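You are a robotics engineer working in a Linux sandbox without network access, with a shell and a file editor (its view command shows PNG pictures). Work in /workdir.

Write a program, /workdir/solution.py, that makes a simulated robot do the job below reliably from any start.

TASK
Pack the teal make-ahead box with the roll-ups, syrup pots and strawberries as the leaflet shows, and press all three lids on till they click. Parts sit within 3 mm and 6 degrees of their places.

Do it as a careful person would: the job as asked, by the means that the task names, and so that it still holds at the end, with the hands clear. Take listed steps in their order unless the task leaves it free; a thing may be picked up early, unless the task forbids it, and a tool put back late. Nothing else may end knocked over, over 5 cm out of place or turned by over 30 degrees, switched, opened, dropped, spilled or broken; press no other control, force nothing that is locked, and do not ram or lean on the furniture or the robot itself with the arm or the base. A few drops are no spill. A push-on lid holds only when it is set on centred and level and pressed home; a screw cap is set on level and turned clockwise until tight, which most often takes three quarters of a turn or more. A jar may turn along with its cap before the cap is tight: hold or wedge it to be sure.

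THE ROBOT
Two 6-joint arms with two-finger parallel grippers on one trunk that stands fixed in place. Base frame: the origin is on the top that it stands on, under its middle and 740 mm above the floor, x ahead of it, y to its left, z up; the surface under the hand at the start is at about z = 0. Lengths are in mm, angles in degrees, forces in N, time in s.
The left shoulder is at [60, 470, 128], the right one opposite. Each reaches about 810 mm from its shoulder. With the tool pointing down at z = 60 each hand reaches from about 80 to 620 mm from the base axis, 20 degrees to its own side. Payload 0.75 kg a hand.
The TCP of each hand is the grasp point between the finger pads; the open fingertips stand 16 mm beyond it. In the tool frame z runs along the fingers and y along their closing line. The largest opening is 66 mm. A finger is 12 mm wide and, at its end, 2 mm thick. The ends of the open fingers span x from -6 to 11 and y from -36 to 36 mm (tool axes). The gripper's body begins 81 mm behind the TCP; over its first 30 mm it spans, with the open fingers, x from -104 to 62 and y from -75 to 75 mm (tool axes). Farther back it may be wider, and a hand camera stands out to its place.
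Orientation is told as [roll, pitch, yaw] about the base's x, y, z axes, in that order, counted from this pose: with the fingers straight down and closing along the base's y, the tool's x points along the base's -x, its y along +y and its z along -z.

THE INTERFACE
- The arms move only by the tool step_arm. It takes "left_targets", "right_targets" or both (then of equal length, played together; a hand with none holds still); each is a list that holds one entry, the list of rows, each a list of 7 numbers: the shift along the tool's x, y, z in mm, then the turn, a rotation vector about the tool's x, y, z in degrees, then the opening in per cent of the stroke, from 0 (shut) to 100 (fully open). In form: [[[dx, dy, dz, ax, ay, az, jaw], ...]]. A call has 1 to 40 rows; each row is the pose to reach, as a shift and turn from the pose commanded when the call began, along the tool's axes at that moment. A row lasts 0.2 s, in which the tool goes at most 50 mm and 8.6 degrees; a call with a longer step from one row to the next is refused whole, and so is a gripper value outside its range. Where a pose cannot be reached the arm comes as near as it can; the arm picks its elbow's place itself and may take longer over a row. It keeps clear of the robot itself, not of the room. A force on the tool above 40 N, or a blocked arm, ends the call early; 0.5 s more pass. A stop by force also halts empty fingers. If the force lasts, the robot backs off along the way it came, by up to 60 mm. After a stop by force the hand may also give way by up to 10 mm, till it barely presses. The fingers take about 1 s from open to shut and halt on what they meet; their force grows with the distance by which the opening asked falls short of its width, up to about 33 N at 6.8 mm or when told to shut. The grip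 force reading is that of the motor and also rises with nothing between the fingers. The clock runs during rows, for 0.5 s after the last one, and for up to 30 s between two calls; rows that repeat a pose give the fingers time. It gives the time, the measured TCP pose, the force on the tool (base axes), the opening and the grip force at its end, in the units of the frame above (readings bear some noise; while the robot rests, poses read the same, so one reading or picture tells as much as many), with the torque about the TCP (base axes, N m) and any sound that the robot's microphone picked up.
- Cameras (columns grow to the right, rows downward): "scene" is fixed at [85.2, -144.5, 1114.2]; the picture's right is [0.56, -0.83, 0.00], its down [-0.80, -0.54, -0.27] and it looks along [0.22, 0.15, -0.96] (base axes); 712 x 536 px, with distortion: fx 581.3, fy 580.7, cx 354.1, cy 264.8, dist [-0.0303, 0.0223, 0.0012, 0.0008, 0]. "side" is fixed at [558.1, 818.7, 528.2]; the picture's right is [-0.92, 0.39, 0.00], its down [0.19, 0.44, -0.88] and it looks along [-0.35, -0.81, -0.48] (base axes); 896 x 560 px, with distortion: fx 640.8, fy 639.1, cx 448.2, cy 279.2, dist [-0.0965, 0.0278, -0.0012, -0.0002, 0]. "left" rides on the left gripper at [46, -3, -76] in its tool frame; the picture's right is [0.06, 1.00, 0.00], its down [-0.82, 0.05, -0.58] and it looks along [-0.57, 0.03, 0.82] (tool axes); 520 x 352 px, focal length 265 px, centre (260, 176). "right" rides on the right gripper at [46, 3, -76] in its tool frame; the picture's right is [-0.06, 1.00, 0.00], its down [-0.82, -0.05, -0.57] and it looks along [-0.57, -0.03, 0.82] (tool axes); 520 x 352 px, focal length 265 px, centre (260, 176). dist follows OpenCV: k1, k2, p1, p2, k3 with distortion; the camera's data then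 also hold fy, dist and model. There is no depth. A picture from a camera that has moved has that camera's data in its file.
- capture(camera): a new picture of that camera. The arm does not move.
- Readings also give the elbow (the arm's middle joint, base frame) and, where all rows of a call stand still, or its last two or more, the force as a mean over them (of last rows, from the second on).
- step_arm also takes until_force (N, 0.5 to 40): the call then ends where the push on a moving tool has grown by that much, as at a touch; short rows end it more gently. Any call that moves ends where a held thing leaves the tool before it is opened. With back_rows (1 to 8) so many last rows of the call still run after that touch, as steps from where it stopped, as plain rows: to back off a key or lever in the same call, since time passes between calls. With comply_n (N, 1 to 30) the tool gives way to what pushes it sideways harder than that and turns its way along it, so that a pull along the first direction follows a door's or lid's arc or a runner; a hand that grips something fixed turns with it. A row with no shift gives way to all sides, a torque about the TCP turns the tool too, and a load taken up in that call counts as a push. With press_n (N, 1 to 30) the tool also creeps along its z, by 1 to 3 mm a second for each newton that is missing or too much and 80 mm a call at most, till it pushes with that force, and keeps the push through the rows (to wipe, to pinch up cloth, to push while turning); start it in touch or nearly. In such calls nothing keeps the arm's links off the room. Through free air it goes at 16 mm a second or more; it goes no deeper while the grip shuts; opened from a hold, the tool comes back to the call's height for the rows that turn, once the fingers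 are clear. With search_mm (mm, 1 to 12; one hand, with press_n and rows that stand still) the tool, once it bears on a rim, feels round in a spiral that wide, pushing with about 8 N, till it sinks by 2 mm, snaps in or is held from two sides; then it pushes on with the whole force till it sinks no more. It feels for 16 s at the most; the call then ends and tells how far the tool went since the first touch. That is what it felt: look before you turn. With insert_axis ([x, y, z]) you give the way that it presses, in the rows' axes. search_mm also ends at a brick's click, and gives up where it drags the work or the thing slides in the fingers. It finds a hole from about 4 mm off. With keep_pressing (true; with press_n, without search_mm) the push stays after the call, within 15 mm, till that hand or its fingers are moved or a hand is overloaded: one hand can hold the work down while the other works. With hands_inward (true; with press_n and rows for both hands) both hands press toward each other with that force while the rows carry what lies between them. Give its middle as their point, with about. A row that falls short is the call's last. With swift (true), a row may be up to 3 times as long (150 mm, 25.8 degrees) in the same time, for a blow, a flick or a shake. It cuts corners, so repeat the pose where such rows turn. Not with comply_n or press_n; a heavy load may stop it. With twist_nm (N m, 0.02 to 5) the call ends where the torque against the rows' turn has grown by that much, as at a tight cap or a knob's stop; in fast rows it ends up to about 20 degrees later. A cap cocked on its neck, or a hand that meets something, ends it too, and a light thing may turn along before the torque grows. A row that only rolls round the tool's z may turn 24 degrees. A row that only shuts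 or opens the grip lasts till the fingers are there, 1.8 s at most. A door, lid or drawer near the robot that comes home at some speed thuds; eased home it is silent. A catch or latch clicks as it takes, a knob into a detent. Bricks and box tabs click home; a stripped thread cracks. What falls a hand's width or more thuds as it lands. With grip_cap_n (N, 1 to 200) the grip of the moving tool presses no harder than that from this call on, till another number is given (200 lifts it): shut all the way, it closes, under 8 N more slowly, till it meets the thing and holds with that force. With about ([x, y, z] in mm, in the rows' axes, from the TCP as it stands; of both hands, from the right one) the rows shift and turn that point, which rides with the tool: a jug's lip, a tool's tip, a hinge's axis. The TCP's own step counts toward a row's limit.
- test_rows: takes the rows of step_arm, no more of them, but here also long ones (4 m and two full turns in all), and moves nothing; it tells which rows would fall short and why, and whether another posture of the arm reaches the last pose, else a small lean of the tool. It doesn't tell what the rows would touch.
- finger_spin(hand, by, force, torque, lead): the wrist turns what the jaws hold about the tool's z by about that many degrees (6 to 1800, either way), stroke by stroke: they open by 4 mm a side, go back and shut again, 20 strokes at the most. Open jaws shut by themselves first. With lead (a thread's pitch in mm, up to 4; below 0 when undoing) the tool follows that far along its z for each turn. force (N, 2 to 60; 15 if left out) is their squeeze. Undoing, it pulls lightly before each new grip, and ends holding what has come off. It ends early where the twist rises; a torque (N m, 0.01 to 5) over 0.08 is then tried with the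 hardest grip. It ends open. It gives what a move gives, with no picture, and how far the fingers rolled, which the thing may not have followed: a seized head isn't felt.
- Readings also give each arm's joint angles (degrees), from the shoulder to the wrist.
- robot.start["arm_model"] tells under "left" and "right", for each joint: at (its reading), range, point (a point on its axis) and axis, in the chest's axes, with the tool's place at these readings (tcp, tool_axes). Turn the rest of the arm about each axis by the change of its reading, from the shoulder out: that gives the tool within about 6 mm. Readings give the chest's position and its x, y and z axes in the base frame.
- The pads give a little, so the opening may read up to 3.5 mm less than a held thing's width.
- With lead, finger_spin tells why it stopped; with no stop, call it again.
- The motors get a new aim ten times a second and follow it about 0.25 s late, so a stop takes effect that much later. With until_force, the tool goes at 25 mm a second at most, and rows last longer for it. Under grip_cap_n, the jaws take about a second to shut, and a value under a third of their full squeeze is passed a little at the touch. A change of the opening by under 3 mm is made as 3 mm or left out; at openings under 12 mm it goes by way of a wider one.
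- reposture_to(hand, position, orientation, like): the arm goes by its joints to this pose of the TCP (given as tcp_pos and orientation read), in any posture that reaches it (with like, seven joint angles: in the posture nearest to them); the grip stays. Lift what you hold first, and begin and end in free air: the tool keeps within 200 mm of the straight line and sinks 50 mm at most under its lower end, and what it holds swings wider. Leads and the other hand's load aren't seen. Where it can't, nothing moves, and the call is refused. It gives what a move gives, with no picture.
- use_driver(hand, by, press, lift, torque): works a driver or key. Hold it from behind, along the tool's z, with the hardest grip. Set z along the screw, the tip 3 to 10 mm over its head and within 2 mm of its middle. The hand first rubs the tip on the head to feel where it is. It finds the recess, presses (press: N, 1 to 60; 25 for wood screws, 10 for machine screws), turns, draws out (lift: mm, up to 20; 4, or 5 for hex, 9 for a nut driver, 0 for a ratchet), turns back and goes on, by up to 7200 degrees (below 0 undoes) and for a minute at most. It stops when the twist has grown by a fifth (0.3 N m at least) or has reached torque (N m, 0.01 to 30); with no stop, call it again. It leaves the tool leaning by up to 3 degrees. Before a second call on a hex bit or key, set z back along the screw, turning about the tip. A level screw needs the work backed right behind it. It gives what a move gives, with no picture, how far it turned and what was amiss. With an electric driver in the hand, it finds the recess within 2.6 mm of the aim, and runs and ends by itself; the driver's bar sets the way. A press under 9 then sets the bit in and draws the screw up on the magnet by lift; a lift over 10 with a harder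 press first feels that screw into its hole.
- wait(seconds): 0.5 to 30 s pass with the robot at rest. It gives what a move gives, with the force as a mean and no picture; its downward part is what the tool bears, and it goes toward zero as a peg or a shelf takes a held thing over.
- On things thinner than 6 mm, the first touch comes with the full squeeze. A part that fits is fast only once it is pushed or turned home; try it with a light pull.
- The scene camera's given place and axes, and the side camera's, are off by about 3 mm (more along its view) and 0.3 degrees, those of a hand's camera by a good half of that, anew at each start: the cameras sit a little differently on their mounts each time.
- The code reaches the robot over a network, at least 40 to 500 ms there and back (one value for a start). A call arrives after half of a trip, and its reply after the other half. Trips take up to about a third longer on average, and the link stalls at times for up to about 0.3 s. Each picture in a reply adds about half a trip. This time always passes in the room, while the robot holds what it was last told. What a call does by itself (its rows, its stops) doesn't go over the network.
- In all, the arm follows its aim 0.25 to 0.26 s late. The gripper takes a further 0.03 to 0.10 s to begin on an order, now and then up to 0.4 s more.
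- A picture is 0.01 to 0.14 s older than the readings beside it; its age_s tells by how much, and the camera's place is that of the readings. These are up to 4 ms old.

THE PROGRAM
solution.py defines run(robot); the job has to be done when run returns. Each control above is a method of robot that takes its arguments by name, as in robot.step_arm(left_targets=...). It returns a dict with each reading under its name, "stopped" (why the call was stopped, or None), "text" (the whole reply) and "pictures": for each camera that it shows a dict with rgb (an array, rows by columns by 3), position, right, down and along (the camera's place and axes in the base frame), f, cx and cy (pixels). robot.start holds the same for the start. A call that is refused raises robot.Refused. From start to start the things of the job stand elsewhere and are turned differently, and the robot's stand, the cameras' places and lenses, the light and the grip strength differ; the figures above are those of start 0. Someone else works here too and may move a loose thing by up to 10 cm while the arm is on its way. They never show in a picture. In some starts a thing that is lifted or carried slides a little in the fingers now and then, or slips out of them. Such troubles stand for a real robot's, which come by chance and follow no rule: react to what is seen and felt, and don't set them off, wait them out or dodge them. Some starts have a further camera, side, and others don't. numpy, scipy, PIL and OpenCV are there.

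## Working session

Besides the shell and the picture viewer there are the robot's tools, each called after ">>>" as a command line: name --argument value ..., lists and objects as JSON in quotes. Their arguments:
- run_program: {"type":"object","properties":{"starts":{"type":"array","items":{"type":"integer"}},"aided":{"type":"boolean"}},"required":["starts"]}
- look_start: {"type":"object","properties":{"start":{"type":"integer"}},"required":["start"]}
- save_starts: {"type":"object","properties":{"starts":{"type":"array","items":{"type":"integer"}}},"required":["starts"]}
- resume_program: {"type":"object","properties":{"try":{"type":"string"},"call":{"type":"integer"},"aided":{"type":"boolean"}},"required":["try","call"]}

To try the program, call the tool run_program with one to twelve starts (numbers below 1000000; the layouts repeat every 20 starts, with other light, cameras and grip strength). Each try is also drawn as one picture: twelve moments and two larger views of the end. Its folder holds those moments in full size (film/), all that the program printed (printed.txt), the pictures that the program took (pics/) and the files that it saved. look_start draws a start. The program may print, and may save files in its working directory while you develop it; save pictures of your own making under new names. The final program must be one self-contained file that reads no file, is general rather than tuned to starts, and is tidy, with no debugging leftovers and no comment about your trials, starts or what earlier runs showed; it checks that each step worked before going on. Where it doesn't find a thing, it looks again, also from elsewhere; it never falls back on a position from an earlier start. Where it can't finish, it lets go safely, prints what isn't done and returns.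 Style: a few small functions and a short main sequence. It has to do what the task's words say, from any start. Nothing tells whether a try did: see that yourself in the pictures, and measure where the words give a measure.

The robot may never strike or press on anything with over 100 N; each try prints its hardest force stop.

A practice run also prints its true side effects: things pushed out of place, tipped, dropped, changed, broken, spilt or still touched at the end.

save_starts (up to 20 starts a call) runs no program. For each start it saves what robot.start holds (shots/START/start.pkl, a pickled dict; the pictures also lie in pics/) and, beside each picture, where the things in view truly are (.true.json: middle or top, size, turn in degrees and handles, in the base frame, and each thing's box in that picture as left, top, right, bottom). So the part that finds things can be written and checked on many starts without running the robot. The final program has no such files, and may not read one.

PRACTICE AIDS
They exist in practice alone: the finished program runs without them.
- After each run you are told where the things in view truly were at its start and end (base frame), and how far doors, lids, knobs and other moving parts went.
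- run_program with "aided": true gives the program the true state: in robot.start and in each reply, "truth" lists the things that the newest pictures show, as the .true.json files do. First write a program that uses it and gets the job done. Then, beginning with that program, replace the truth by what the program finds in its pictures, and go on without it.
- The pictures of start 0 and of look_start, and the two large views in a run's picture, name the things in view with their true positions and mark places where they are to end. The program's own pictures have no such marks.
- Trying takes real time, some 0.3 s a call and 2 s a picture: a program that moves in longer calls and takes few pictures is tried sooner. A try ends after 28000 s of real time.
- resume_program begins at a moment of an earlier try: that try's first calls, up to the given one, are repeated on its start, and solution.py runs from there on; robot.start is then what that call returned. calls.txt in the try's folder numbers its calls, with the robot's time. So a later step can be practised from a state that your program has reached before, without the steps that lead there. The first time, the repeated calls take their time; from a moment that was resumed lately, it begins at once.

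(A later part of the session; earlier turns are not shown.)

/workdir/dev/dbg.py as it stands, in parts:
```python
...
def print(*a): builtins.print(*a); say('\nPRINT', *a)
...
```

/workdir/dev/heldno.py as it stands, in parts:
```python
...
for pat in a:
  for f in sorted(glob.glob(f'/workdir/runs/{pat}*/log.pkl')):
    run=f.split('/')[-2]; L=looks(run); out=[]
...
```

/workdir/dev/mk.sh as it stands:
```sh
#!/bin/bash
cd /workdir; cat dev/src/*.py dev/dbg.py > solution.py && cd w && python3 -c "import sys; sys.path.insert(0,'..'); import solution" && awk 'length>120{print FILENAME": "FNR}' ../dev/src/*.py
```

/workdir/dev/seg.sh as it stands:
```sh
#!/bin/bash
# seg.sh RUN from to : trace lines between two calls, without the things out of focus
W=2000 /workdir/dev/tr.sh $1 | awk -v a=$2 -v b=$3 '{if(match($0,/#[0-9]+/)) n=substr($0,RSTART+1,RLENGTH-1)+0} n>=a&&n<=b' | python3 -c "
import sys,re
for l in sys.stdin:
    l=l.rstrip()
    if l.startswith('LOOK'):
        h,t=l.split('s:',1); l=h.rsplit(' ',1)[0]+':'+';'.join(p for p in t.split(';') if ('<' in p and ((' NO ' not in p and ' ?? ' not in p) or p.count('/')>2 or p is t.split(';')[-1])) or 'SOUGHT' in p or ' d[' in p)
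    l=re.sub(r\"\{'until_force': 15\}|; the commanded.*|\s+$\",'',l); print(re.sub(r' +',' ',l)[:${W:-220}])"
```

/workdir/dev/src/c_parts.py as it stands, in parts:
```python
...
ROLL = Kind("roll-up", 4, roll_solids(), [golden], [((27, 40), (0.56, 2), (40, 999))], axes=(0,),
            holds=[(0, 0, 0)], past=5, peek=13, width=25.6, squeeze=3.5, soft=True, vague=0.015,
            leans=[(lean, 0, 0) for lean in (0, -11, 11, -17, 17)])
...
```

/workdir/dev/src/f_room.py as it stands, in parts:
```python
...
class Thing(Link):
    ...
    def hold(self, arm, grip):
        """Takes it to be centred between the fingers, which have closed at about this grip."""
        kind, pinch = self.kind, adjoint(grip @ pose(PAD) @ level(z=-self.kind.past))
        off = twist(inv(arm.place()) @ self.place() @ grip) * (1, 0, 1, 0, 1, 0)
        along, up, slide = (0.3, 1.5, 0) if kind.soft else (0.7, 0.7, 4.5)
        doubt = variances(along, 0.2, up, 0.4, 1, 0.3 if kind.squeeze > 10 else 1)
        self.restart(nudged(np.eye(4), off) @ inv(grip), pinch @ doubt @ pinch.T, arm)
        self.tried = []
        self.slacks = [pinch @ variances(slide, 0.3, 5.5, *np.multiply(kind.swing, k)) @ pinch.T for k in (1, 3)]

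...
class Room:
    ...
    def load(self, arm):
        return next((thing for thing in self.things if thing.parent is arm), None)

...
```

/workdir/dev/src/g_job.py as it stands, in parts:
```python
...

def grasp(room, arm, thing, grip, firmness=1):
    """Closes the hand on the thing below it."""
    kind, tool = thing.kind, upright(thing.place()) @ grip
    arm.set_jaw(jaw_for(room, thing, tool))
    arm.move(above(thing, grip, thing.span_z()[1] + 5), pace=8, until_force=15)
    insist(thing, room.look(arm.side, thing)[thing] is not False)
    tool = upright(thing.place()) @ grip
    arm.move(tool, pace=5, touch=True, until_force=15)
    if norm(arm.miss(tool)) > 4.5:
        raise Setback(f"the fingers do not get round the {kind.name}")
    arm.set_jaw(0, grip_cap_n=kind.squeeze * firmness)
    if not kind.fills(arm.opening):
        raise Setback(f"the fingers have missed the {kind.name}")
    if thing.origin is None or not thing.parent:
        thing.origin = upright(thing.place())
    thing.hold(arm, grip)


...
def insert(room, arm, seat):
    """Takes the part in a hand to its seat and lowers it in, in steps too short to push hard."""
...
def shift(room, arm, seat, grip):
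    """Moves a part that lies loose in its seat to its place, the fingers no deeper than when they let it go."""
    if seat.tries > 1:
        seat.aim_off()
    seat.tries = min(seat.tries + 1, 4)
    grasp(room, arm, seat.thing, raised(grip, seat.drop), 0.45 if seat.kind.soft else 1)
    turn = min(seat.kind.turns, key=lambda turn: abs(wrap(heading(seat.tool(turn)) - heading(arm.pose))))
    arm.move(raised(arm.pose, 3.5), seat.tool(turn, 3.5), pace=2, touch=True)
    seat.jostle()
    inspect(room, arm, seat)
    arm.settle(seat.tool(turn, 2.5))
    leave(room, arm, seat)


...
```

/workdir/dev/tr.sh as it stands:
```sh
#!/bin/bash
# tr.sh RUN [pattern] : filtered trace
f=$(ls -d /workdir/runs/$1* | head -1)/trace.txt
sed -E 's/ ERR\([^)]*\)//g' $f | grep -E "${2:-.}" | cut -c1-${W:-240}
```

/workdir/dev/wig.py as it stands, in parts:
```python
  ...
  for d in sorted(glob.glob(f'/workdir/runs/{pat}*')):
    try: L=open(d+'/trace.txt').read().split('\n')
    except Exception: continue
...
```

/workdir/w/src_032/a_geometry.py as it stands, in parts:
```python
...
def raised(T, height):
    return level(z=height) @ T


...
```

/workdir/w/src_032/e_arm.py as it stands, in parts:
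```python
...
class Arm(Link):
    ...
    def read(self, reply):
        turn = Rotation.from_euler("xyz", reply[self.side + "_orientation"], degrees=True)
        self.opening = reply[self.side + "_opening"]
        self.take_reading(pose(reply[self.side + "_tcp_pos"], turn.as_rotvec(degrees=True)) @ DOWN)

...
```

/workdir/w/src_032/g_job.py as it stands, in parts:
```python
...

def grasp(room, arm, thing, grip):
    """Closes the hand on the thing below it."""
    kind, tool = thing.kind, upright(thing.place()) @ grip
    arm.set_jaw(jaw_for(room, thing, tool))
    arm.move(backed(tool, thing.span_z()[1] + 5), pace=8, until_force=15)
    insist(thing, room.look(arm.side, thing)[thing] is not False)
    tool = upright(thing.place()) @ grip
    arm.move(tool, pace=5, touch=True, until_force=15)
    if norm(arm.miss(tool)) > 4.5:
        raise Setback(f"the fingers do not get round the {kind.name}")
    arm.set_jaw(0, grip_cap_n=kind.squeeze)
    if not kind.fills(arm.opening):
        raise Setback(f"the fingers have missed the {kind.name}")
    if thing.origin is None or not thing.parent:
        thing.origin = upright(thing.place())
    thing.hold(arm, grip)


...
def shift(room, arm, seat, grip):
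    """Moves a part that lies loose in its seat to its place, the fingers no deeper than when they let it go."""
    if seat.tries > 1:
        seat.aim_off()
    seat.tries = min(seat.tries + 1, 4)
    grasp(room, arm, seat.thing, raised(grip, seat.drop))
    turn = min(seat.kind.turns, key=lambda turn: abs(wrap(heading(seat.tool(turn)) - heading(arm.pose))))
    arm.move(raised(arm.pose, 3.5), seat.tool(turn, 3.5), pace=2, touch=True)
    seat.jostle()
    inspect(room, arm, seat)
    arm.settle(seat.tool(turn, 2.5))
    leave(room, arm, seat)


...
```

```bash
cd /workdir && python3 - <<'EOF'
import sys; sys.path.insert(0,'/workdir/dev'); from ed import *
sub('c','squeeze=3.5, soft','squeeze=1.5, soft')
sub('g','def grasp(room, arm, thing, grip, firmness=1):','def grasp(room, arm, thing, grip):')
sub('g','kind.squeeze * firmness','kind.squeeze')
sub('g',', raised(grip, seat.drop), 0.45 if seat.kind.soft else 1)',', raised(grip, seat.drop))')
EOF
dev/mk.sh; W=260 dev/seg.sh 037_start79 0 700 | awk '/^-- fill strawberry/{c++} c>=1' | awk '/^-- fill box lid/{exit} 1' | cut -c1-230 | sed -n '40,175p'
```

```text
LOOK 183 #478 right: box <0.90/0.87/2 0.91/0.88/1>; strawberry <0.98/0.98/2 0.97/0.97/0>
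 #479 t=988 r (245.0 -30.8 95.0 | -89.6 tilt 0.1) o66.0 F[-2.0, -3.2, -0.1] g0.0 miss [ 1.3 -0.4 -1. ]
LOOK 184 #480 right: box <0.90/0.87/2 0.90/0.88/0>; strawberry <0.99/0.99/1 0.99/0.99/0>
LOOK 185 #481 left: box <0.83/0.80/4 0.83/0.82/0>
CHECK strawberry False offset [1.97 0.31 0.39] tries 1 rel [-1.5 -1.3 0.3 0.2 -0.1 0.4] TRUE in box (38.0 46.0 4.3 | 90.0 tilt 0.0) 0
-- shift strawberry right
-- grasp strawberry right
 #482 t=993 r (245.0 -30.1 95.6 | -89.6 tilt 0.2) o49.2 F[0.4, -1.7, 0.0] g0.1
 #483 t=996 r (244.2 -31.1 57.9 | -89.2 tilt 0.1) o49.2 F[-0.3, 0.3, 1.8] g0.1 miss [ 0.7 -0.2 -0.3]
LOOK 186 #484 right: strawberry <0.98/0.98/1 1.00/1.00/0>
 #485 t=1000 r (241.3 -29.8 29.9 | -88.6 tilt 0.1) o49.0 F[-1.1, 1.0, 3.7] g0.0 miss [-2.2 1.3 1.3]
 #486 t=1001 r (238.9 -29.5 29.4 | -88.2 tilt 0.4) o41.4 F[-1.0, 0.1, 9.9] g3.0 {'grip_cap_n': 5}
 #487 t=1004 r (245.1 -27.8 32.3 | -89.4 tilt 0.1) o39.3 F[-1.1, -3.2, 0.0] g5.6 miss [ 0.1 0.1 -0.3]
LOOK 187 #488 right: box <1.00/0.86/1 1.00/0.86/1>; strawberry <0.88/0.88/1 0.89/0.89/1>
LOOK 188 #489 left: box <0.74/0.76/2 0.74/0.78/0>
-- let_go strawberry box right
 #490 t=1008 r (243.4 -26.9 32.4 | -89.6 tilt 0.2) o47.1 F[-2.3, -2.8, 1.2] g0.1
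 #491 t=1010 r (243.3 -27.4 95.3 | -89.6 tilt 0.5) o47.1 F[0.1, 0.0, -2.6] g0.0 miss [-0.3 -0.6 -0.7]
-- approach strawberry right
 #492 t=1012 r (243.6 -65.3 137.2 | -90.1 tilt 0.2) o66.0 F[1.9, 3.6, 0.6] g0.0 miss [ 0.5 -1.3 -0.7]
LOOK 189 #493 right: box <0.92/0.87/1 0.93/0.87/0>; strawberry <0.45/0.45/9 0.91/0.91/2> d[-0.2 6.2 0.1 -0. -0.1 7.3]
 #494 t=1015 r (242.7 -22.4 96.8 | -82.8 tilt 0.2) o66.0 F[-1.1, -3.7, -0.2] g0.1 miss [0. 0.7 0.8]
LOOK 190 #495 right: box <0.92/0.89/1 0.90/0.88/1>; strawberry <0.83/0.83/1 0.84/0.84/0>
LOOK 191 #496 left: box <0.83/0.81/2 0.83/0.81/0>
CHECK strawberry False offset [7.21 0.22 6.93] tries 2 rel [-2.4 6.8 0.1 -0.1 -0.2 6.9] TRUE in box (28.0 44.0 4.3 | 94.0 tilt 0.0) 29
-- shift strawberry right
-- grasp strawberry right
 #497 t=1020 r (243.2 -21.1 97.0 | -82.8 tilt 0.3) o48.1 F[-0.8, -3.5, -0.7] g0.1
 #498 t=1023 r (242.4 -23.5 57.7 | -82.5 tilt 0.1) o48.1 F[0.8, 0.5, 1.2] g0.0 miss [ 0. -0.5 -0.3]
LOOK 192 #499 right: strawberry <0.67/0.67/1 0.76/0.76/0>
 #500 t=1026 r (243.6 -23.1 35.9 | -84.0 tilt 0.3) o47.8 F[-1.1, -1.5, 1.0] g0.1 stopped in row 7 (right hand): the force on the tool changed by as much as was asked
PRINT Setback: stopped in row 7 (right hand): the force on the tool changed by as much as was asked
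-- recover
 #501 t=1029 r (243.2 -23.3 94.0 | -83.8 tilt 1.2) o48.1 F[-0.7, 1.0, -2.0] g0.0
 #502 t=1031 r (245.4 -18.5 165.2 | -83.9 tilt 1.0) o48.1 F[0.2, 2.1, -1.0] g0.0
-- approach strawberry right
 #503 t=1036 r (251.4 -81.2 131.3 | -82.7 tilt 9.7) o66.0 F[1.7, 3.5, 1.0] g0.1 miss [ 1.7 -2.6 -0.9]
LOOK 193 #504 right: box <0.95/0.92/2 0.95/0.92/1>; strawberry <0.80/0.80/0 0.94/0.94/1>
 #505 t=1039 r (245.2 -37.9 96.5 | -82.0 tilt 9.9) o66.0 F[-1.9, -3.7, -1.3] g0.0 miss [ 0.9 -0.8 0.3]
LOOK 194 #506 right: box <0.90/0.87/2 0.91/0.88/1>; strawberry <0.79/0.79/0 0.86/0.86/0>
LOOK 195 #507 left: box <0.83/0.80/2 0.84/0.82/0>
CHECK strawberry False offset [7.14 0.22 7.63] tries 3 rel [-2.4 6.7 0. -0. -0.5 7.6] TRUE in box (28.0 44.0 4.3 | 94.0 tilt 0.0) 29
-- shift strawberry right
-- grasp strawberry right
 #508 t=1044 r (246.6 -35.8 97.3 | -82.0 tilt 10.3) o48.1 F[-0.6, 0.2, 0.0] g0.0
 #509 t=1047 r (242.4 -31.7 56.1 | -82.2 tilt 9.8) o48.1 F[-0.1, -1.8, 0.3] g0.0 miss [-0.9 -1.8 -2. ]
LOOK 196 #510 right: strawberry <0.70/0.70/0 0.71/0.71/0>
 #511 t=1051 r (238.9 -23.0 31.8 | -81.6 tilt 10.1) o47.6 F[-1.8, -1.7, 4.7] g0.2 miss [-3.8 1.8 3.1]
PRINT Setback: the fingers do not get round the strawberry
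-- recover
 #512 t=1053 r (242.6 -37.5 81.9 | -81.7 tilt 8.7) o48.1 F[0.1, 0.2, -1.3] g0.0
 #513 t=1055 r (247.3 -46.4 151.8 | -81.7 tilt 8.7) o48.1 F[-0.1, 0.4, -2.3] g0.0
-- approach strawberry right
 #514 t=1060 r (251.8 -79.7 132.3 | -82.4 tilt 9.7) o66.0 F[1.7, 3.0, 0.2] g0.1 miss [ 1.4 -1.1 0.3]
LOOK 197 #515 right: box <0.94/0.91/3 0.95/0.91/1>; strawberry <0.58/0.58/3 0.90/0.90/0> d[-1.3 -1.7 0. 0. 0. -4.5]
 #516 t=1063 r (242.6 -39.8 97.1 | -86.4 tilt 10.1) o66.0 F[-1.4, -2.7, 0.8] g0.0 miss [ 0. -0.7 0.8]
LOOK 198 #517 right: box <0.93/0.89/1 0.92/0.89/1>; strawberry <0.83/0.83/1 0.85/0.85/0> d[ 0. 0.1 0. -0. -0.1 -1.9]
LOOK 199 #518 left: box <0.86/0.82/2 0.86/0.85/1>
CHECK strawberry False offset [6.01 0.3 1.51] tries 4 rel [-3.4 4.9 0. -0.1 -0.8 1.3] TRUE in box (30.0 43.0 4.3 | 85.0 tilt 0.0) 29
-- shift strawberry right
-- grasp strawberry right
 #519 t=1068 r (243.7 -37.7 97.8 | -86.4 tilt 10.2) o48.1 F[-0.7, -1.3, 0.4] g0.1
 #520 t=1071 r (244.0 -32.2 57.9 | -88.3 tilt 10.0) o48.1 F[0.9, 0.1, 1.1] g0.0 miss [ 2. -0.4 -0.2]
LOOK 200 #521 right: strawberry <0.63/0.63/0 0.77/0.77/0> d[-0.8 0.8 -0. -0. -0. 3.2]
 #522 t=1074 r (239.7 -25.0 30.5 | -85.3 tilt 10.2) o47.6 F[-0.9, -1.2, 5.2] g0.1 miss [-1.3 0.9 1.8]
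 #523 t=1077 r (235.8 -25.1 27.8 | -84.9 tilt 9.8) o38.0 F[-2.4, -0.1, 5.0] g4.9 {'grip_cap_n': 5}
 #524 t=1079 r (236.2 -27.2 29.7 | -88.9 tilt 9.9) o38.0 F[-0.7, 5.1, -3.9] g4.0 miss [-9.2 3.1 -1.6]
LOOK 201 #525 right: box <1.00/0.77/0 0.86/0.89/0>; strawberry ?? <0.39/0.39/2 0.45/0.45/2 0.52/0.52/3>
LOOK 202 #526 left: box <0.80/0.80/2 0.78/0.80/0>; strawberry <0.78/0.78/0 ->
 #527 t=1084 r (236.6 -28.2 29.7 | -89.2 tilt 9.8) o38.0 F[-1.6, 4.5, -2.4] g4.9 miss [-8.7 2.2 -0.7]
 #528 t=1086 r (249.2 -30.5 32.4 | -89.8 tilt 10.1) o37.5 F[-1.0, -1.2, -1.4] g4.0 miss [ 3.9 -0.1 2. ]
 #529 t=1087 r (248.6 -30.7 32.0 | -89.6 tilt 10.1) o37.7 F[0.5, 0.9, 0.2] g3.9 miss [ 3.3 -0.3 1.6]
-- let_go strawberry box right
 #530 t=1089 r (243.9 -29.5 31.4 | -89.5 tilt 10.0) o46.5 F[-0.1, 1.8, 1.6] g0.1
 #531 t=1092 r (244.7 -41.3 95.2 | -89.6 tilt 9.8) o46.7 F[0.3, 0.3, -1.7] g0.1 miss [ 0.6 -0.4 -1.1]
-- approach strawberry right
 #532 t=1094 r (245.7 -64.8 136.4 | -89.9 tilt 0.3) o65.8 F[-0.6, -1.2, -2.0] g0.1 miss [ 1.5 -0.8 -1.4]
LOOK 203 #533 right: box <0.91/0.88/6 0.91/0.87/1> d[ 0.2 1.5 0. 0. -0. 0.1]; strawberry <0.42/0.42/4 0.88/0.88/3> d[ -1. 4.3 0. -0.1 0.1 -15.4]
 #534 t=1097 r (245.0 -23.3 96.4 | -104.6 tilt 0.2) o65.8 F[-0.6, -3.2, -1.0] g0.0 miss [-0.4 1.7 0.4]
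LOOK 204 #535 right: box <0.97/0.94/2 0.97/0.94/0>; strawberry <0.82/0.82/1 0.87/0.87/1> d[ 0.1 -0.1 0.1 -0. -0.1 -1.7]
LOOK 205 #536 left: box <0.86/0.82/2 0.84/0.83/0>
CHECK strawberry False offset [ 5.66 0.15 16.97] tries 4 rel [ -2.4 5.2 0.1 -0.1 -0. -17. ] TRUE in box (30.0 45.0 4.3 | 68.0 tilt 0.0) 29
-- shift strawberry right
-- grasp strawberry right
 #537 t=1102 r (245.1 -22.8 96.6 | -104.6 tilt 0.2) o48.3 F[-0.4, -1.4, 0.4] g0.1
 #538 t=1105 r (244.3 -26.0 57.8 | -106.4 tilt 0.2) o48.3 F[0.7, 1.0, 1.0] g0.0 miss [-1.3 -0.9 -0.3]
LOOK 206 #539 right: strawberry <0.76/0.76/0 0.71/0.71/0>
 #540 t=1108 r (246.8 -27.0 40.9 | -104.7 tilt 0.2) o48.1 F[-1.2, -0.3, 0.1] g0.2 stopped in row 7 (right hand): the force on the tool changed by as much as was asked
PRINT Setback: stopped in row 7 (right hand): the force on the tool changed by as much as was asked
-- recover
 #541 t=1110 r (246.6 -26.0 99.1 | -105.0 tilt 1.4) o48.3 F[-0.6, -0.1, -1.1] g0.0
 #542 t=1113 r (249.2 -22.1 171.1 | -105.2 tilt 1.3) o48.3 F[0.0, -0.7, -2.0] g0.1
-- approach strawberry left
 #543 t=1119 r (321.5 -229.4 211.2 | -70.3 tilt 31.9) o66.0 F[2.1, 1.0, 0.5] g0.1 miss [ 0.1 -2.3 -0.3]
 #544 t=1122 l (241.3 3.7 137.3 | 93.8 tilt 0.7) o66.0 F[-0.7, 3.8, -0.7] g0.0 miss [-1.4 -0.2 -0.7]
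LOOK 207 #545 left: box <0.99/0.88/4 0.99/0.90/1>; strawberry <0.71/0.71/1 0.71/0.71/1>
 #546 t=1125 l (245.9 -30.5 95.8 | 93.9 tilt 0.2) o66.0 F[-1.1, 3.4, -1.2] g0.0 miss [ 0.7 0.4 -0.2]
LOOK 208 #547 left: box <1.00/0.83/4 0.99/0.90/2>; strawberry <0.64/0.64/1 0.82/0.82/2> d[ 2.6 -1. -0. -0. -0.2 -13.3]
LOOK 209 #548 right: box <0.57/0.61/0 0.57/0.61/0>
CHECK strawberry False offset [ 3.37 0.16 30.16] tries 4 rel [ -0.4 3.4 0. -0.2 -0.4 -30.2] TRUE in box (30.0 45.0 4.3 | 68.0 tilt 0.0) 29
-- grasp strawberry left
 #549 t=1130 l (246.7 -32.3 95.8 | 93.8 tilt 0.3) o48.1 F[-1.5, 4.2, -0.3] g0.1
 #550 t=1133 l (247.2 -32.7 55.5 | 80.3 tilt 0.1) o48.1 F[0.4, -0.4, 0.9] g0.0 miss [ 0.6 -0.3 -2.4]
LOOK 210 #551 left: strawberry <0.82/0.82/0 0.83/0.83/0>
 #552 t=1136 l (243.1 -35.1 29.6 | 80.3 tilt 0.6) o47.1 F[-1.5, 1.9, 9.4] g0.1 miss [-3.4 -2.7 4.9]
PRINT Setback: the fingers do not get round the strawberry
-- recover
 #553 t=1139 l (242.0 -29.8 74.4 | 80.0 tilt 2.0) o48.1 F[-0.5, -1.1, -1.6] g0.0
 #554 t=1141 l (237.0 -33.6 150.3 | 79.1 tilt 1.4) o48.1 F[-0.2, 1.3, -1.9] g0.1
-- approach strawberry right
 #555 t=1144 l (322.2 158.9 209.7 | 70.1 tilt 31.5) o66.0 F[3.1, -3.1, 1.3] g0.0 miss [ 0.5 -1.7 -1.6]
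 #556 t=1148 r (220.4 -75.6 132.5 | -119.6 tilt 9.9) o66.0 F[-0.8, -3.0, -1.0] g0.0 miss [-0.4 -0.1 0.5]
LOOK 211 #557 right: box <0.83/0.84/1 0.82/0.84/1>; strawberry <0.46/0.46/1 0.86/0.86/3> d[-2. 0.1 0. -0. -0.2 16.3]
 #558 t=1151 r (243.4 -39.1 96.2 | -103.6 tilt 9.9) o66.0 F[-1.7, -2.2, -0.2] g0.1 miss [ 0.7 0.2 -0.1]
LOOK 212 #559 right: box <0.91/0.90/1 0.88/0.88/0>; strawberry <0.81/0.81/0 0.84/0.84/0>
LOOK 213 #560 left: box <0.82/0.78/3 0.79/0.78/1>
CHECK strawberry False offset [ 5.14 0.24 14.23] tries 4 rel [ -2. 4.7 -0. -0.3 -0.7 -14.2] TRUE in box (30.0 45.0 4.3 | 68.0 tilt 0.0) 29
-- shift strawberry right
-- grasp strawberry right
 #561 t=1156 r (244.1 -37.2 96.7 | -103.6 tilt 10.4) o48.1 F[-1.5, -0.7, 0.0] g0.1
 #562 t=1159 r (245.1 -32.6 57.8 | -103.6 tilt 10.3) o48.1 F[0.9, 1.3, 1.1] g0.0 miss [ 0.6 -0.7 -0.3]
LOOK 214 #563 right: strawberry <0.78/0.78/0 0.79/0.79/0>
 #564 t=1162 r (245.1 -27.5 32.4 | -103.3 tilt 10.0) o47.1 F[-1.4, -4.1, 7.5] g0.0 miss [-0.7 -0.6 3.7]
 #565 t=1164 r (243.3 -26.4 30.5 | -103.1 tilt 10.1) o39.8 F[-0.8, -1.2, 7.5] g4.5 {'grip_cap_n': 5}
 #566 t=1166 r (247.6 -31.6 33.0 | -89.5 tilt 10.3) o39.8 F[0.6, 2.1, -0.8] g4.2 miss [ 0.2 0.1 -1. ]
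LOOK 215 #567 right: box <0.89/0.90/1 0.90/0.90/0>; strawberry <0.75/0.75/2 0.74/0.74/1>
LOOK 216 #568 left: box <0.73/0.75/2 0.72/0.77/0>; strawberry <0.51/0.51/0 0.49/0.49/0>
-- let_go strawberry box right
 #569 t=1170 r (245.7 -31.7 33.6 | -89.5 tilt 10.2) o46.7 F[1.0, 1.8, -0.2] g0.0
 #570 t=1173 r (246.5 -43.0 96.0 | -89.4 tilt 10.0) o46.9 F[0.0, 0.4, -2.6] g0.0 miss [ 0.3 0. -0.2]
-- approach strawberry right
 #571 t=1175 r (246.9 -65.4 137.1 | -89.9 tilt 0.2) o66.0 F[-0.8, -2.8, -1.2] g0.0 miss [ 1.1 0. -0.8]
LOOK 217 #572 right: box <0.93/0.89/2 0.92/0.89/1>; strawberry <0.79/0.79/1 0.86/0.86/0> d[ 0.6 0.9 0.1 -0.1 0.1 -1.2]
 #573 t=1178 r (247.4 -28.9 96.1 | -90.8 tilt 0.1) o66.0 F[-1.0, -3.5, 0.9] g0.0 miss [0.3 0.2 0.1]
LOOK 218 #574 right: box <0.90/0.88/1 0.89/0.88/0>; strawberry <0.78/0.78/1 0.85/0.85/1> d[ 0.2 -0.2 -0. -0. 0.1 -1.2]
LOOK 219 #575 left: box <0.83/0.79/2 0.81/0.80/0>
```

```bash
cd /workdir && grep -n "BERRY = " -A4 w/src_032/c_parts.py | cut -c1-140; grep -n "Seat(BERRY" w/src_032/g_job.py; cat > dev/story.py <<'EOF'
"""story.py RUNPREFIX kind: per seat, the checks (believed rel | true) and the shifts"""
import sys, glob, re
kind = sys.argv[-1]
for pat in sys.argv[1:-1]:
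  for d in sorted(glob.glob(f'/workdir/runs/{pat}*')):
    try: L = open(d + '/trace.txt').read().split('\n')
    except Exception: continue
    cur = None
    for l in L + ['-- fill end']:
        if l.startswith('-- fill'):
            if cur: print(d.split('/')[-1].replace('_start', ':'), ' '.join(cur))
            cur = [] if l.startswith('-- fill ' + kind) else None
        elif cur is not None:
            if l.startswith('-- shift'): cur.append('SHIFT')
            elif l.startswith('PRINT'): cur.append('!' + l[15:45] + '!')
            elif l.startswith('CHECK ' + kind) and 'TRUE' in l:
                m = re.search(r'(True|False) offset \[\s*([-\d.]+)\s+([-\d.]+)\s+([-\d.]+)\s*\].*rel \[\s*([-\d.]+)\s+([-\d.]+).*TRUE in box \(([-\d.]+) ([-\d.]+) \S+ \| (\S+) tilt \S+ (\S+)', l)
                if m: cur.append('[%s %s°: %s %s | %s %s %s t%s]' % (m[2], m[4][:3], m[5], m[6], m[7], m[8], m[9].split('.')[0], m[10]))
EOF
python3 dev/story.py 037 strawberry | cut -c1-250;  python3 dev/story.py 037 rack | cut -c1-250
```

```text
194:BERRY = Kind("strawberry", 2, berry_solids(), [RED], [((-15, 12), (0.5, 2), (30, 999))],
195-             turns=(0,), twins=range(0, 360, 30), axes=(0,),
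196-             holds=[(0, 0, 12.2, 90)], past=4.5, width=43, squeeze=5, swing=(1, 0, 1), vague=0.025,
197-             leans=[(0, lean, 0) for lean in (0, -10, 10)],
198-             slants=list(product((0, -12, 12), (0, -12, 12), (0, -20, 20))))
490:            *[Seat(BERRY, box, level(36.6, y, 4, 90), 9, drop=3.2, play=1.6) for y in (47, -47)],
037:60 [1.07 0.2°: -1.1 -0. | 36.0 46.0 90 t0]
037:60 [1.17 1.4°: 1. -0.7 | 36.2 -45.6 91 t0]
037:72 [1.35 1.1°: -1.2 -0.7 | 37.0 46.0 91 t0]
037:72 [0.43 0.7°: 0.2 0.4 | 36.2 -46.6 89 t0]
037:73 [1.01 2.8°: -1. 0.3 | 36.0 46.0 91 t0]
037:73 [0.79 1.1°: 0.8 -0.1 | 36.0 -46.0 91 t0]
037:74 [2.15 1.3°: -1.2 -1.7 | 38.0 47.0 91 t0] SHIFT !the fingers do not get round t! [2.19 1.7°: -1.3 -1.8 | 38.0 47.0 91 t0] SHIFT [1.02 0.3°: 0.3 1. | 35.0 48.0 89 t0]
037:74 [1.38 0.7°: 0.8 1.1 | 36.2 -45.6 90 t0]
037:77 [1.95 0.3°: -1.5 -1.3 | 38.0 46.0 90 t0] SHIFT [0.59 1.6°: -0.6 -0.1 | 36.0 47.0 90 t0]
037:77 [0.87 1.0°: 0.5 -0.7 | 37.2 -45.7 91 t0]
037:78 [2.22 1.0°: -1.3 -1.8 | 39.0 47.0 90 t0] SHIFT [1.36 0.6°: 1.1 -0.7 | 37.0 49.0 88 t0]
037:78 [0.75 0.8°: 0.4 -0.7 | 37.0 -46.0 89 t0]
037:79 [1.97 0.3°: -1.5 -1.3 | 38.0 46.0 90 t0] SHIFT [7.21 6.9°: -2.4 6.8 | 28.0 44.0 94 t29] SHIFT !stopped in row 7 (right hand):! [7.14 7.6°: -2.4 6.7 | 28.0 44.0 94 t29] SHIFT !the fingers do not get round t! [6.01 1.5°: -3.4 4.9 | 30.0 43.0 85 
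037:79 [1.68 0.2°: 0.1 -1.7 | 37.2 -46.7 90 t0]
037:80 [2.18 1.2°: -1.6 -1.5 | 38.8 45.3 90 t0] SHIFT [1.44 1.0°: 1.2 -0.8 | 38.8 48.3 88 t0]
037:80 [0.65 1.0°: -0.3 -0.6 | 37.2 -46.7 89 t0]
037:81 [1. 1.2°: -1. 0. | 36.0 47.0 90 t0]
037:81 [0.37 0.3°: 0.1 -0.3 | 37.0 -46.0 90 t0]
037:82 [3.32 1.0°: -1.5 -3. | 39.0 46.0 91 t0] SHIFT [1.53 1.1°: -0.4 -1.5 | 38.0 47.0 91 t0]
037:82 [1.99 0.6°: 0.7 -1.9 | 39.0 -45.0 91 t0] SHIFT [1.05 0.2°: -0.8 0.7 | 36.0 -48.0 91 t0]
037:60 [0.88 0.3°: -0.1 -0.8 | -54.0 0.0 180 t0]
037:72 [1.36 0.1°: -1.4 0.9 | -55.0 1.0 0 t0] SHIFT [0.19 0.3°: -0.1 -0.2 | -54.0 1.0 0 t0]
037:73 [0.61 0.2°: 0.9 0. | -53.0 0.0 0 t0]
037:74 [1. 0.2°: -0.9 0.7 | -55.0 1.0 0 t0]
037:77 !the rack is not where it was! [0.81 0.3°: -0.5 0.7 | -55.0 2.0 0 t0]
037:78 [0.71 0.2°: -0.6 0.5 | -54.0 1.0 0 t0]
037:78 [2.16 0.2°: -0.9 1.9 | -54.0 2.0 0 t0] SHIFT [0.81 0.3°: 1. -0.4 | -52.0 0.0 0 t0]
037:79 [0.68 0.3°: 1. 0. | -53.0 0.0 0 t0]
037:80 [0.33 0.3°: -0.2 0.3 | -54.0 1.0 180 t0]
037:81 [1.66 0.3°: -1.9 0.9 | -56.0 2.0 0 t0] SHIFT [1.58 0.3°: -1.8 0.9 | -55.0 2.0 0 t0] SHIFT [1.17 0.3°: -1. 0.8 | -55.0 1.0 0 t0]
037:82 [0.37 0.5°: 0.1 -0.3 | -54.0 0.0 0 t0]
```

```bash
cd /workdir && python3 dev/story.py 037 roll-up | cut -c1-250
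```

```text
037:60 [0.31 0.7°: -0.2 0.8 | -53.0 -65.0 1 t12]
037:60 [1.21 0.3°: -1.2 -1. | -53.0 64.0 0 t3]
037:60 [0.78 0.0°: -0.7 1. | -53.0 -27.0 0 t12]
037:60 [1.51 0.2°: -1.5 1.4 | -52.0 25.0 180 t9]
037:72 [0.24 0.4°: 0.2 0.6 | -54.0 -64.0 0 t13]
037:72 [0.89 0.3°: -0.5 -2.4 | -53.0 66.0 0 t11]
037:72 [0.66 0.1°: -0.6 -1.1 | -53.0 -24.0 0 t10]
037:72 !the roll-up has left the finge! [1.62 0.6°: 1.4 2.6 | -55.0 26.0 180 t15] SHIFT !the fingers have missed the ro! !the roll-up is not where it wa! [1.53 0.5°: -1.3 2.6 | -55.0 24.0 180 t15]
037:72 [1.37 0.8°: 0. 4.6 | -54.6 24.0 180 t15]
037:73 [0.34 0.7°: -0.2 0.8 | -53.0 -65.0 0 t12]
037:73 [0.42 0.3°: 0.4 0.3 | -54.0 63.0 0 t3]
037:73 [0.64 0.3°: -0.6 0.6 | -53.0 -27.0 0 t9]
037:73 [0.49 0.1°: -0.4 -0.9 | -53.0 27.0 180 t10]
037:74 [0.59 0.4°: -0.6 0.2 | -54.0 -64.0 0 t12]
037:74 [1.46 0.0°: 1.4 -1. | -54.0 66.0 0 t11]
037:74 [0.88 0.1°: 0.8 -1.4 | -55.0 -24.0 0 t7]
037:74 [0.98 0.1°: 0.9 1.2 | -55.0 24.0 0 t11]
037:77 [0.35 0.5°: -0.3 0.2 | -54.0 -63.0 0 t12]
037:77 [0.81 0.2°: 0.1 -2.7 | -54.0 67.0 0 t8]
037:77 [0.71 0.2°: -0.7 0.3 | -54.0 -25.0 0 t10]
037:77 [1.63 0.2°: -1.6 -1.1 | -53.0 28.0 180 t11] SHIFT [0.34 0.2°: 0.3 0. | -55.0 28.0 180 t13]
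037:78 [0.55 0.2°: -0.5 0.7 | -53.0 -64.0 0 t10]
037:78 [1.79 0.0°: 1.8 -0.6 | -54.0 66.0 0 t11] SHIFT [0.69 0.1°: 0.6 -1. | -53.0 67.0 0 t13]
037:78 [0.9 0.3°: -0.9 0.5 | -52.0 -27.0 0 t13]
037:78 [1.45 0.1°: -1.4 0.9 | -51.0 25.0 0 t13]
037:79 [0.53 0.8°: -0.5 0.3 | -52.0 -64.0 1 t13]
037:79 [0.33 0.0°: 0. -1.1 | -53.0 65.0 0 t8]
037:79 [1.4 0.2°: 1.4 0.8 | -54.0 -27.0 0 t13]
037:79 [0.86 0.6°: -0.8 -0.8 | -52.0 27.0 180 t13]
037:80 [0.5 0.1°: 0.4 0.8 | -53.0 -64.0 0 t11]
037:80 [0.73 0.5°: -0.2 -2.3 | -53.0 65.0 0 t13]
037:80 [0.93 0.0°: 0.9 -0.7 | -52.0 -24.0 0 t10]
037:80 [1.19 0.2°: -1.2 -0.8 | -52.0 28.0 180 t10]
037:81 [0.43 0.1°: -0.4 0.8 | -55.0 -64.0 0 t8]
037:81 [1.2 0.2°: -1.2 -0.9 | -52.0 66.0 0 t12]
037:81 [0.69 0.2°: -0.6 -1.3 | -54.0 -24.0 -1 t12]
037:81 [0.51 0.2°: -0.4 -1. | -54.0 28.0 180 t10]
037:82 [0.17 0.6°: 0.1 0.5 | -54.0 -65.0 1 t13]
037:82 [0.53 0.1°: 0.4 -1.1 | -55.0 65.0 0 t5]
037:82 [0.41 0.3°: -0.4 0.6 | -54.0 -27.0 0 t13]
037:82 [0.24 0.3°: -0.1 0.7 | -54.0 25.0 1 t13]
```

```bash
cd /workdir && grep -h "rack = Seat" runs/0[12]*/solution.py runs/03*/solution.py | uniq | head; cat dev/final.py | head -50; python3 dev/final.py 031 032 037 | tail -11
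```

```text
    rack = Seat(RACK, box, level(-54, 0, 3), 53)
    rack = Seat(RACK, box, level(-54, 0, 4), 52)
    rack = Seat(RACK, box, level(-54, 0, 4), 52, play=1.6)
    rack = Seat(RACK, box, level(-54, 0, 4.3), 51.7, play=1.8)
    rack = Seat(RACK, box, level(-54, 0, 4.3), 51.7, drop=1.5, play=1.8)
    rack = Seat(RACK, box, level(-54, 0, 4.3), 51.7, drop=1.5, play=1.2)
    rack = Seat(RACK, box, level(-54, 0, 4.3), 51.7, drop=1.5, play=1.2, stress=(0.7, 1.1))
    rack = Seat(RACK, box, level(-54, 0.5, 4.3), 51.7, drop=1.5, play=1.2, stress=(0.7, 1.1))
    rack = Seat(RACK, box, level(-54, 0.5, 4.3), 51.7, drop=2.5, play=1, stress=(0.7, 1.1))
"""final.py RUNPREFIX...: true and believed misses of the loose parts in the box's frame, just before the box lid is fetched"""
import sys; a=sys.argv[1:]; sys.argv=['x']; exec(open('/workdir/dev/lv.py').read().split("if __name__")[0])
import re
G={'rack':('roll-up rack',[(-54,0)]),'roll-up':('french toast roll-up',[(-54,y) for y in (64.15,-64.15,26.1,-26.1)]),'syrup pot':('syrup pot',[(83.5,47),(83.5,-47)]),'strawberry':('garnish strawberry',[(36.8,47),(36.8,-47)]),
   'long divider':('long divider',[(9,0)]),'short divider':('short divider',[(61.5,0)])}
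R={}
for pat in a:
  for f in sorted(glob.glob(f'/workdir/runs/{pat}*/log.pkl')):
    run=f.split('/')[-2]; tr=open(f.replace('log.pkl','trace.txt')).read()
    if '-- fill box lid' not in tr: continue
    n=int(re.findall(r'LOOK (\d+)',tr[:tr.index('-- fill box lid')])[-1]); L=looks(run); line=''
    for k,(name,gs) in G.items():
        for g in gs:
            P=[]
            for m in range(n-4 if k=='strawberry' else n-25,n+12):
                T=L[m]['truth'] if m in L else None
                b=[t for t in T or [] if t['name']=='make-ahead box']
                if b:
                    B=inv(level(*b[0]['centre'],b[0]['yaw'])); P+=[p[:2]-g for t in T if t['name']==name for p in [carried(B,t['centre'])] if norm(p[:2]-g)<8]
            th=L[n]['things']; B=inv([t for t in th if t[0]=='box'][0][1]); q=[p[:2]-g for t in th if t[0]==k for p in [(B@t[1])[:3,3]] if norm(p[:2]-g)<8]
            if P and q:
                R.setdefault((k,g),[]).append([*np.mean(P,0),*q[0]])
                if k in('rack','roll-up','strawberry'): line+=' %s(%.1f %.1f|%.1f %.1f)'%(k[0:2],*np.mean(P,0),*q[0])
    print(run[:3]+run[9:],line)
for k,v in R.items():
    v=np.array(v); e=norm(v[:,:2],axis=1); print(k,len(v),'true',v[:,:2].mean(0),v[:,:2].std(0),'believed',v[:,2:].mean(0),v[:,2:].std(0),'diff sd',(v[:,:2]-v[:,2:]).std(0),'max %.1f'%e.max())
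('rack', (-54, 0)) 26 true [-0.17  0.14] [0.75 0.63] believed [-0.25  0.3 ] [0.75 0.52] diff sd [0.32 0.29] max 1.6
('roll-up', (-54, 64.15)) 26 true [0.06 0.  ] [1.11 1.09] believed [0.04 1.77] [0.98 1.41] diff sd [0.66 1.53] max 3.0
('roll-up', (-54, -64.15)) 26 true [ 0.32 -0.41] [1.13 0.87] believed [-0.1  -0.17] [0.88 0.91] diff sd [0.46 0.42] max 3.1
('roll-up', (-54, 26.1)) 26 true [ 0.31 -0.24] [1.1  1.14] believed [0.34 0.04] [0.97 1.25] diff sd [0.4  0.66] max 3.2
('roll-up', (-54, -26.1)) 26 true [ 0.36 -0.25] [0.76 1.14] believed [0.11 0.1 ] [0.76 1.11] diff sd [0.36 0.28] max 2.8
('syrup pot', (83.5, 47)) 26 true [-0.95  0.03] [0.67 0.54] believed [-0.6   0.17] [0.59 0.43] diff sd [0.53 0.55] max 1.8
('syrup pot', (83.5, -47)) 26 true [-1.31  0.17] [0.62 0.57] believed [-0.96  0.05] [0.5  0.57] diff sd [0.46 0.57] max 2.7
('strawberry', (36.8, 47)) 26 true [-0.02 -0.13] [0.87 0.92] believed [ 0.37 -0.63] [0.77 0.7 ] diff sd [0.49 0.41] max 2.6
('strawberry', (36.8, -47)) 26 true [-0.15  0.76] [0.74 0.88] believed [0.11 0.49] [0.66 0.63] diff sd [0.43 0.46] max 2.3
('long divider', (9, 0)) 26 true [-1.02 -0.08] [0.34 0.43] believed [-1.11  0.14] [0.31 0.32] diff sd [0.25 0.31] max 1.7
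('short divider', (61.5, 0)) 26 true [-1.39  0.  ] [0.4  0.62] believed [-0.9   0.06] [0.64 0.47] diff sd [0.49 0.37] max 2.2
```

View /workdir/runs/037_start78/film.png

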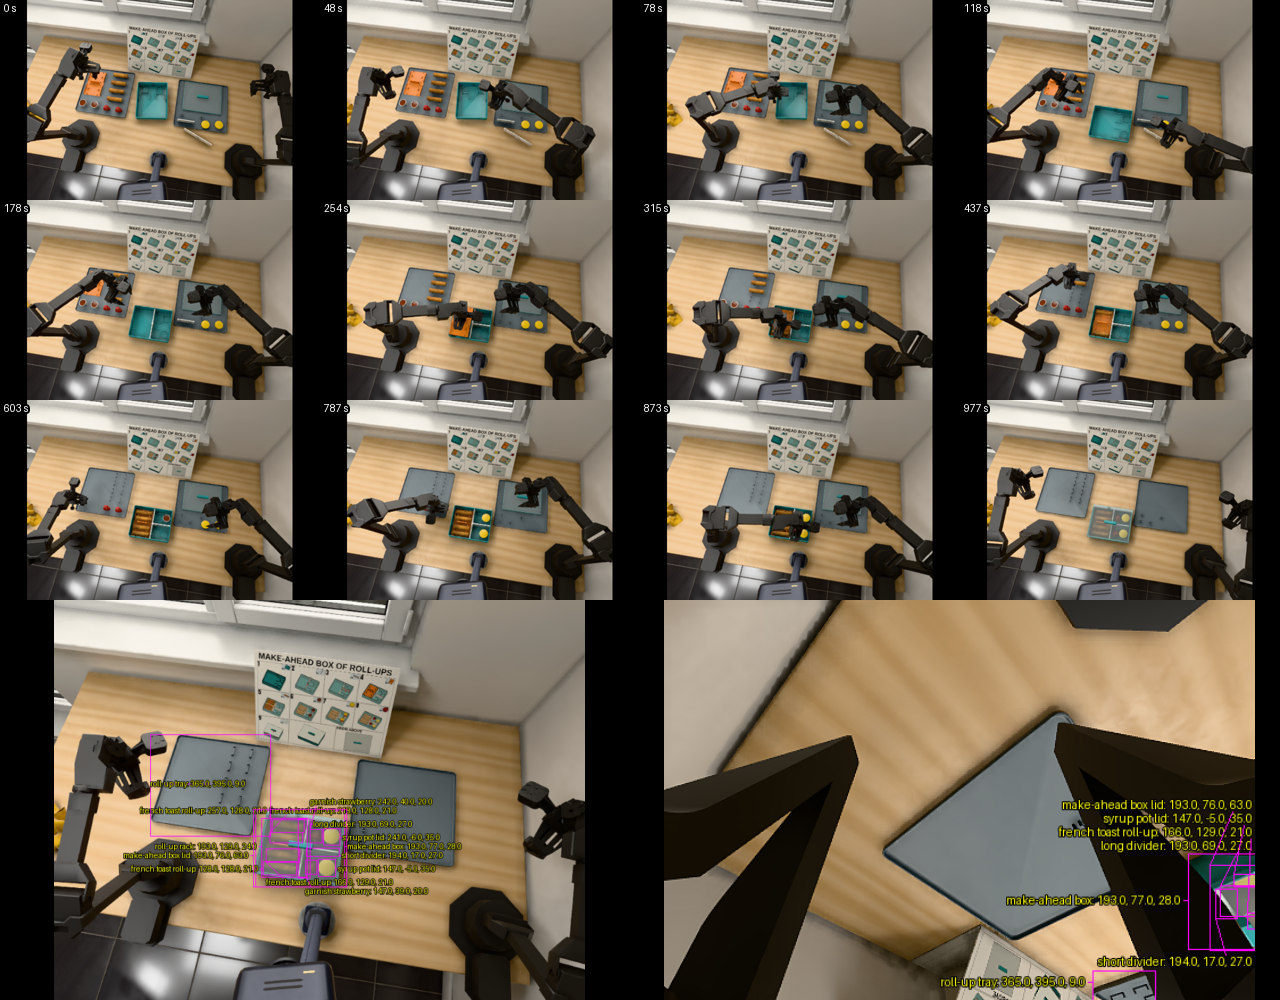

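```bash
cd /workdir && cat dev/leaf3.py | head -60; ls w/*leaf* ; python3 - <<'EOF'
import json,glob
t=json.load(open(sorted(glob.glob('/workdir/shots/0/*/*scene*.true.json')+glob.glob('/workdir/shots/0/*scene*.true.json'))[0]))
for x in (t if isinstance(t,list) else t.get('things',t)): print(json.dumps(x)[:330])
EOF
```

```text
exec(open("/workdir/dev/leaf.py").read().rsplit("if __name__",1)[0])
from scipy.optimize import minimize
im=np.load('/workdir/w/leaf8.npy')[:4].mean(0)
def proj(p,k=(541+2,466-3,.93,2.65)): return np.c_[k[0]+3.99*p[:,0]+k[2]*(56-p[:,2]),k[1]-4*p[:,1]+k[3]*(56-p[:,2])]
def hull(p): q=proj(p); return q[ConvexHull(q).vertices]
red=(im[...,2]>1.6*im[...,1])&(im[...,1]<60)
red=cv2.GaussianBlur(np.clip((70-im[...,1])/40,0,1).astype(np.float32),(0,0),1)
out=np.clip(im*1.7,0,255).astype(np.uint8).copy()
def draw(p,c): cv2.polylines(out,[np.int32(hull(p)*8)],True,c,1,cv2.LINE_AA,3)
for y in (47,-47):
    draw(carried(level(36.8,y,36,90),BERRY.solids[0]),(255,255,0))
    draw(carried(level(83.5,y,31),CAP.solids[0]),(255,0,0))
for y in (64.15,-64.15,26.1,-26.1): draw(carried(level(-54,y,24.5),ROLL.solids[0]),(255,0,0))
draw(carried(level(-54,0,4),RACK.solids[1]),(255,0,255))
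draw(block((7,11),(-88.5,88.5),(49.9,50)),(255,0,255)); draw(block((11.5,111.5),(-2,2),(49.9,50)),(255,0,255))
draw(np.vstack(BOX.solids[:16]),(0,0,255))
cv2.imwrite('/workdir/w/s.png',cv2.resize(out,None,fx=1.3,fy=1.3,interpolation=cv2.INTER_CUBIC))
w/leaf8.npy
{"name": "make-ahead box", "centre": [344.0, -11.0, 28.0], "size": [230.0, 186.0, 56.0], "yaw": -83.0, "tilt": 0, "foot_top_z": [0.0, 56.0], "box": [297, 205, 447, 344]}
{"name": "long divider", "centre": [283.0, -260.0, 27.0], "size": [177.0, 12.0, 46.0], "yaw": -90.0, "tilt": 0, "foot_top_z": [4.0, 50.0], "box": [424, 344, 437, 357]}
{"name": "short divider", "centre": [243.0, -225.0, 27.0], "size": [100.0, 4.0, 46.0], "yaw": -90.0, "tilt": 0, "foot_top_z": [4.0, 50.0], "box": [414, 364, 438, 383]}
{"name": "roll-up rack", "centre": [395.0, 359.0, 24.0], "size": [108.0, 172.0, 40.0], "yaw": 87.0, "tilt": 0, "foot_top_z": [4.0, 45.0], "box": [192, 119, 284, 206]}
{"name": "french toast roll-up", "centre": [484.0, 225.0, 22.0], "size": [95.0, 25.0, 26.0], "yaw": -90.0, "tilt": 6, "foot_top_z": [8.0, 36.0], "box": [293, 142, 336, 176]}
{"name": "french toast roll-up", "centre": [428.0, 225.0, 22.0], "size": [95.0, 25.0, 26.0], "yaw": -90.0, "tilt": 6, "foot_top_z": [8.0, 36.0], "box": [276, 163, 321, 196]}
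{"name": "french toast roll-up", "centre": [372.0, 225.0, 22.0], "size": [95.0, 25.0, 26.0], "yaw": -90.0, "tilt": 6, "foot_top_z": [8.0, 36.0], "box": [260, 183, 304, 217]}
{"name": "french toast roll-up", "centre": [316.0, 225.0, 22.0], "size": [95.0, 25.0, 26.0], "yaw": -90.0, "tilt": 6, "foot_top_z": [8.0, 36.0], "box": [244, 204, 289, 239]}
{"name": "syrup pot", "centre": [260.0, 410.0, 21.0], "size": [42.0, 42.0, 33.0], "yaw": -90.0, "tilt": 0, "foot_top_z": [4.0, 37.0], "box": [164, 185, 188, 207]}
{"name": "garnish strawberry", "centre": [253.0, 260.0, 21.0], "size": [43.0, 33.0, 32.0], "yaw": -90.0, "tilt": 0, "foot_top_z": [5.0, 37.0], "box": [222, 227, 243, 248]}
{"name": "syrup pot", "centre": [260.0, 335.0, 21.0], "size": [42.0, 42.0, 33.0], "yaw": -90.0, "tilt": 0, "foot_top_z": [5.0, 38.0], "box": [193, 202, 217, 226]}
{"name": "garnish strawberry", "centre": [253.0, 185.0, 21.0], "size": [43.0, 33.0, 32.0], "yaw": -90.0, "tilt": 0, "foot_top_z": [5.0, 37.0], "box": [253, 248, 273, 268]}
{"name": "syrup pot lid", "centre": [132.0, -285.0, 5.0], "size": [48.0, 48.0, 10.0], "yaw": 85.0, "tilt": 0, "foot_top_z": [0.0, 11.0], "box": [419, 437, 446, 465]}
{"name": "syrup pot lid", "centre": [264.0, -447.0, 9.0], "size": [48.0, 48.0, 10.0], "yaw": -79.0, "tilt": 0, "foot_top_z": [4.0, 15.0], "box": [531, 427, 560, 455]}
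{"name": "make-ahead box lid", "centre": [415.0, -315.0, 18.0], "size": [237.0, 193.0, 27.0], "yaw": -90.0, "tilt": 0, "foot_top_z": [4.0, 31.0], "box": [459, 259, 602, 411]}
{"name": "make-ahead box leaflet", "centre": [630.0, -10.0, 133.0], "size": [420.0, 193.0, 265.0], "yaw": -90.0, "tilt": 0, "foot_top_z": [0.0, 265.0], "box": [339, 18, 599, 258]}
```

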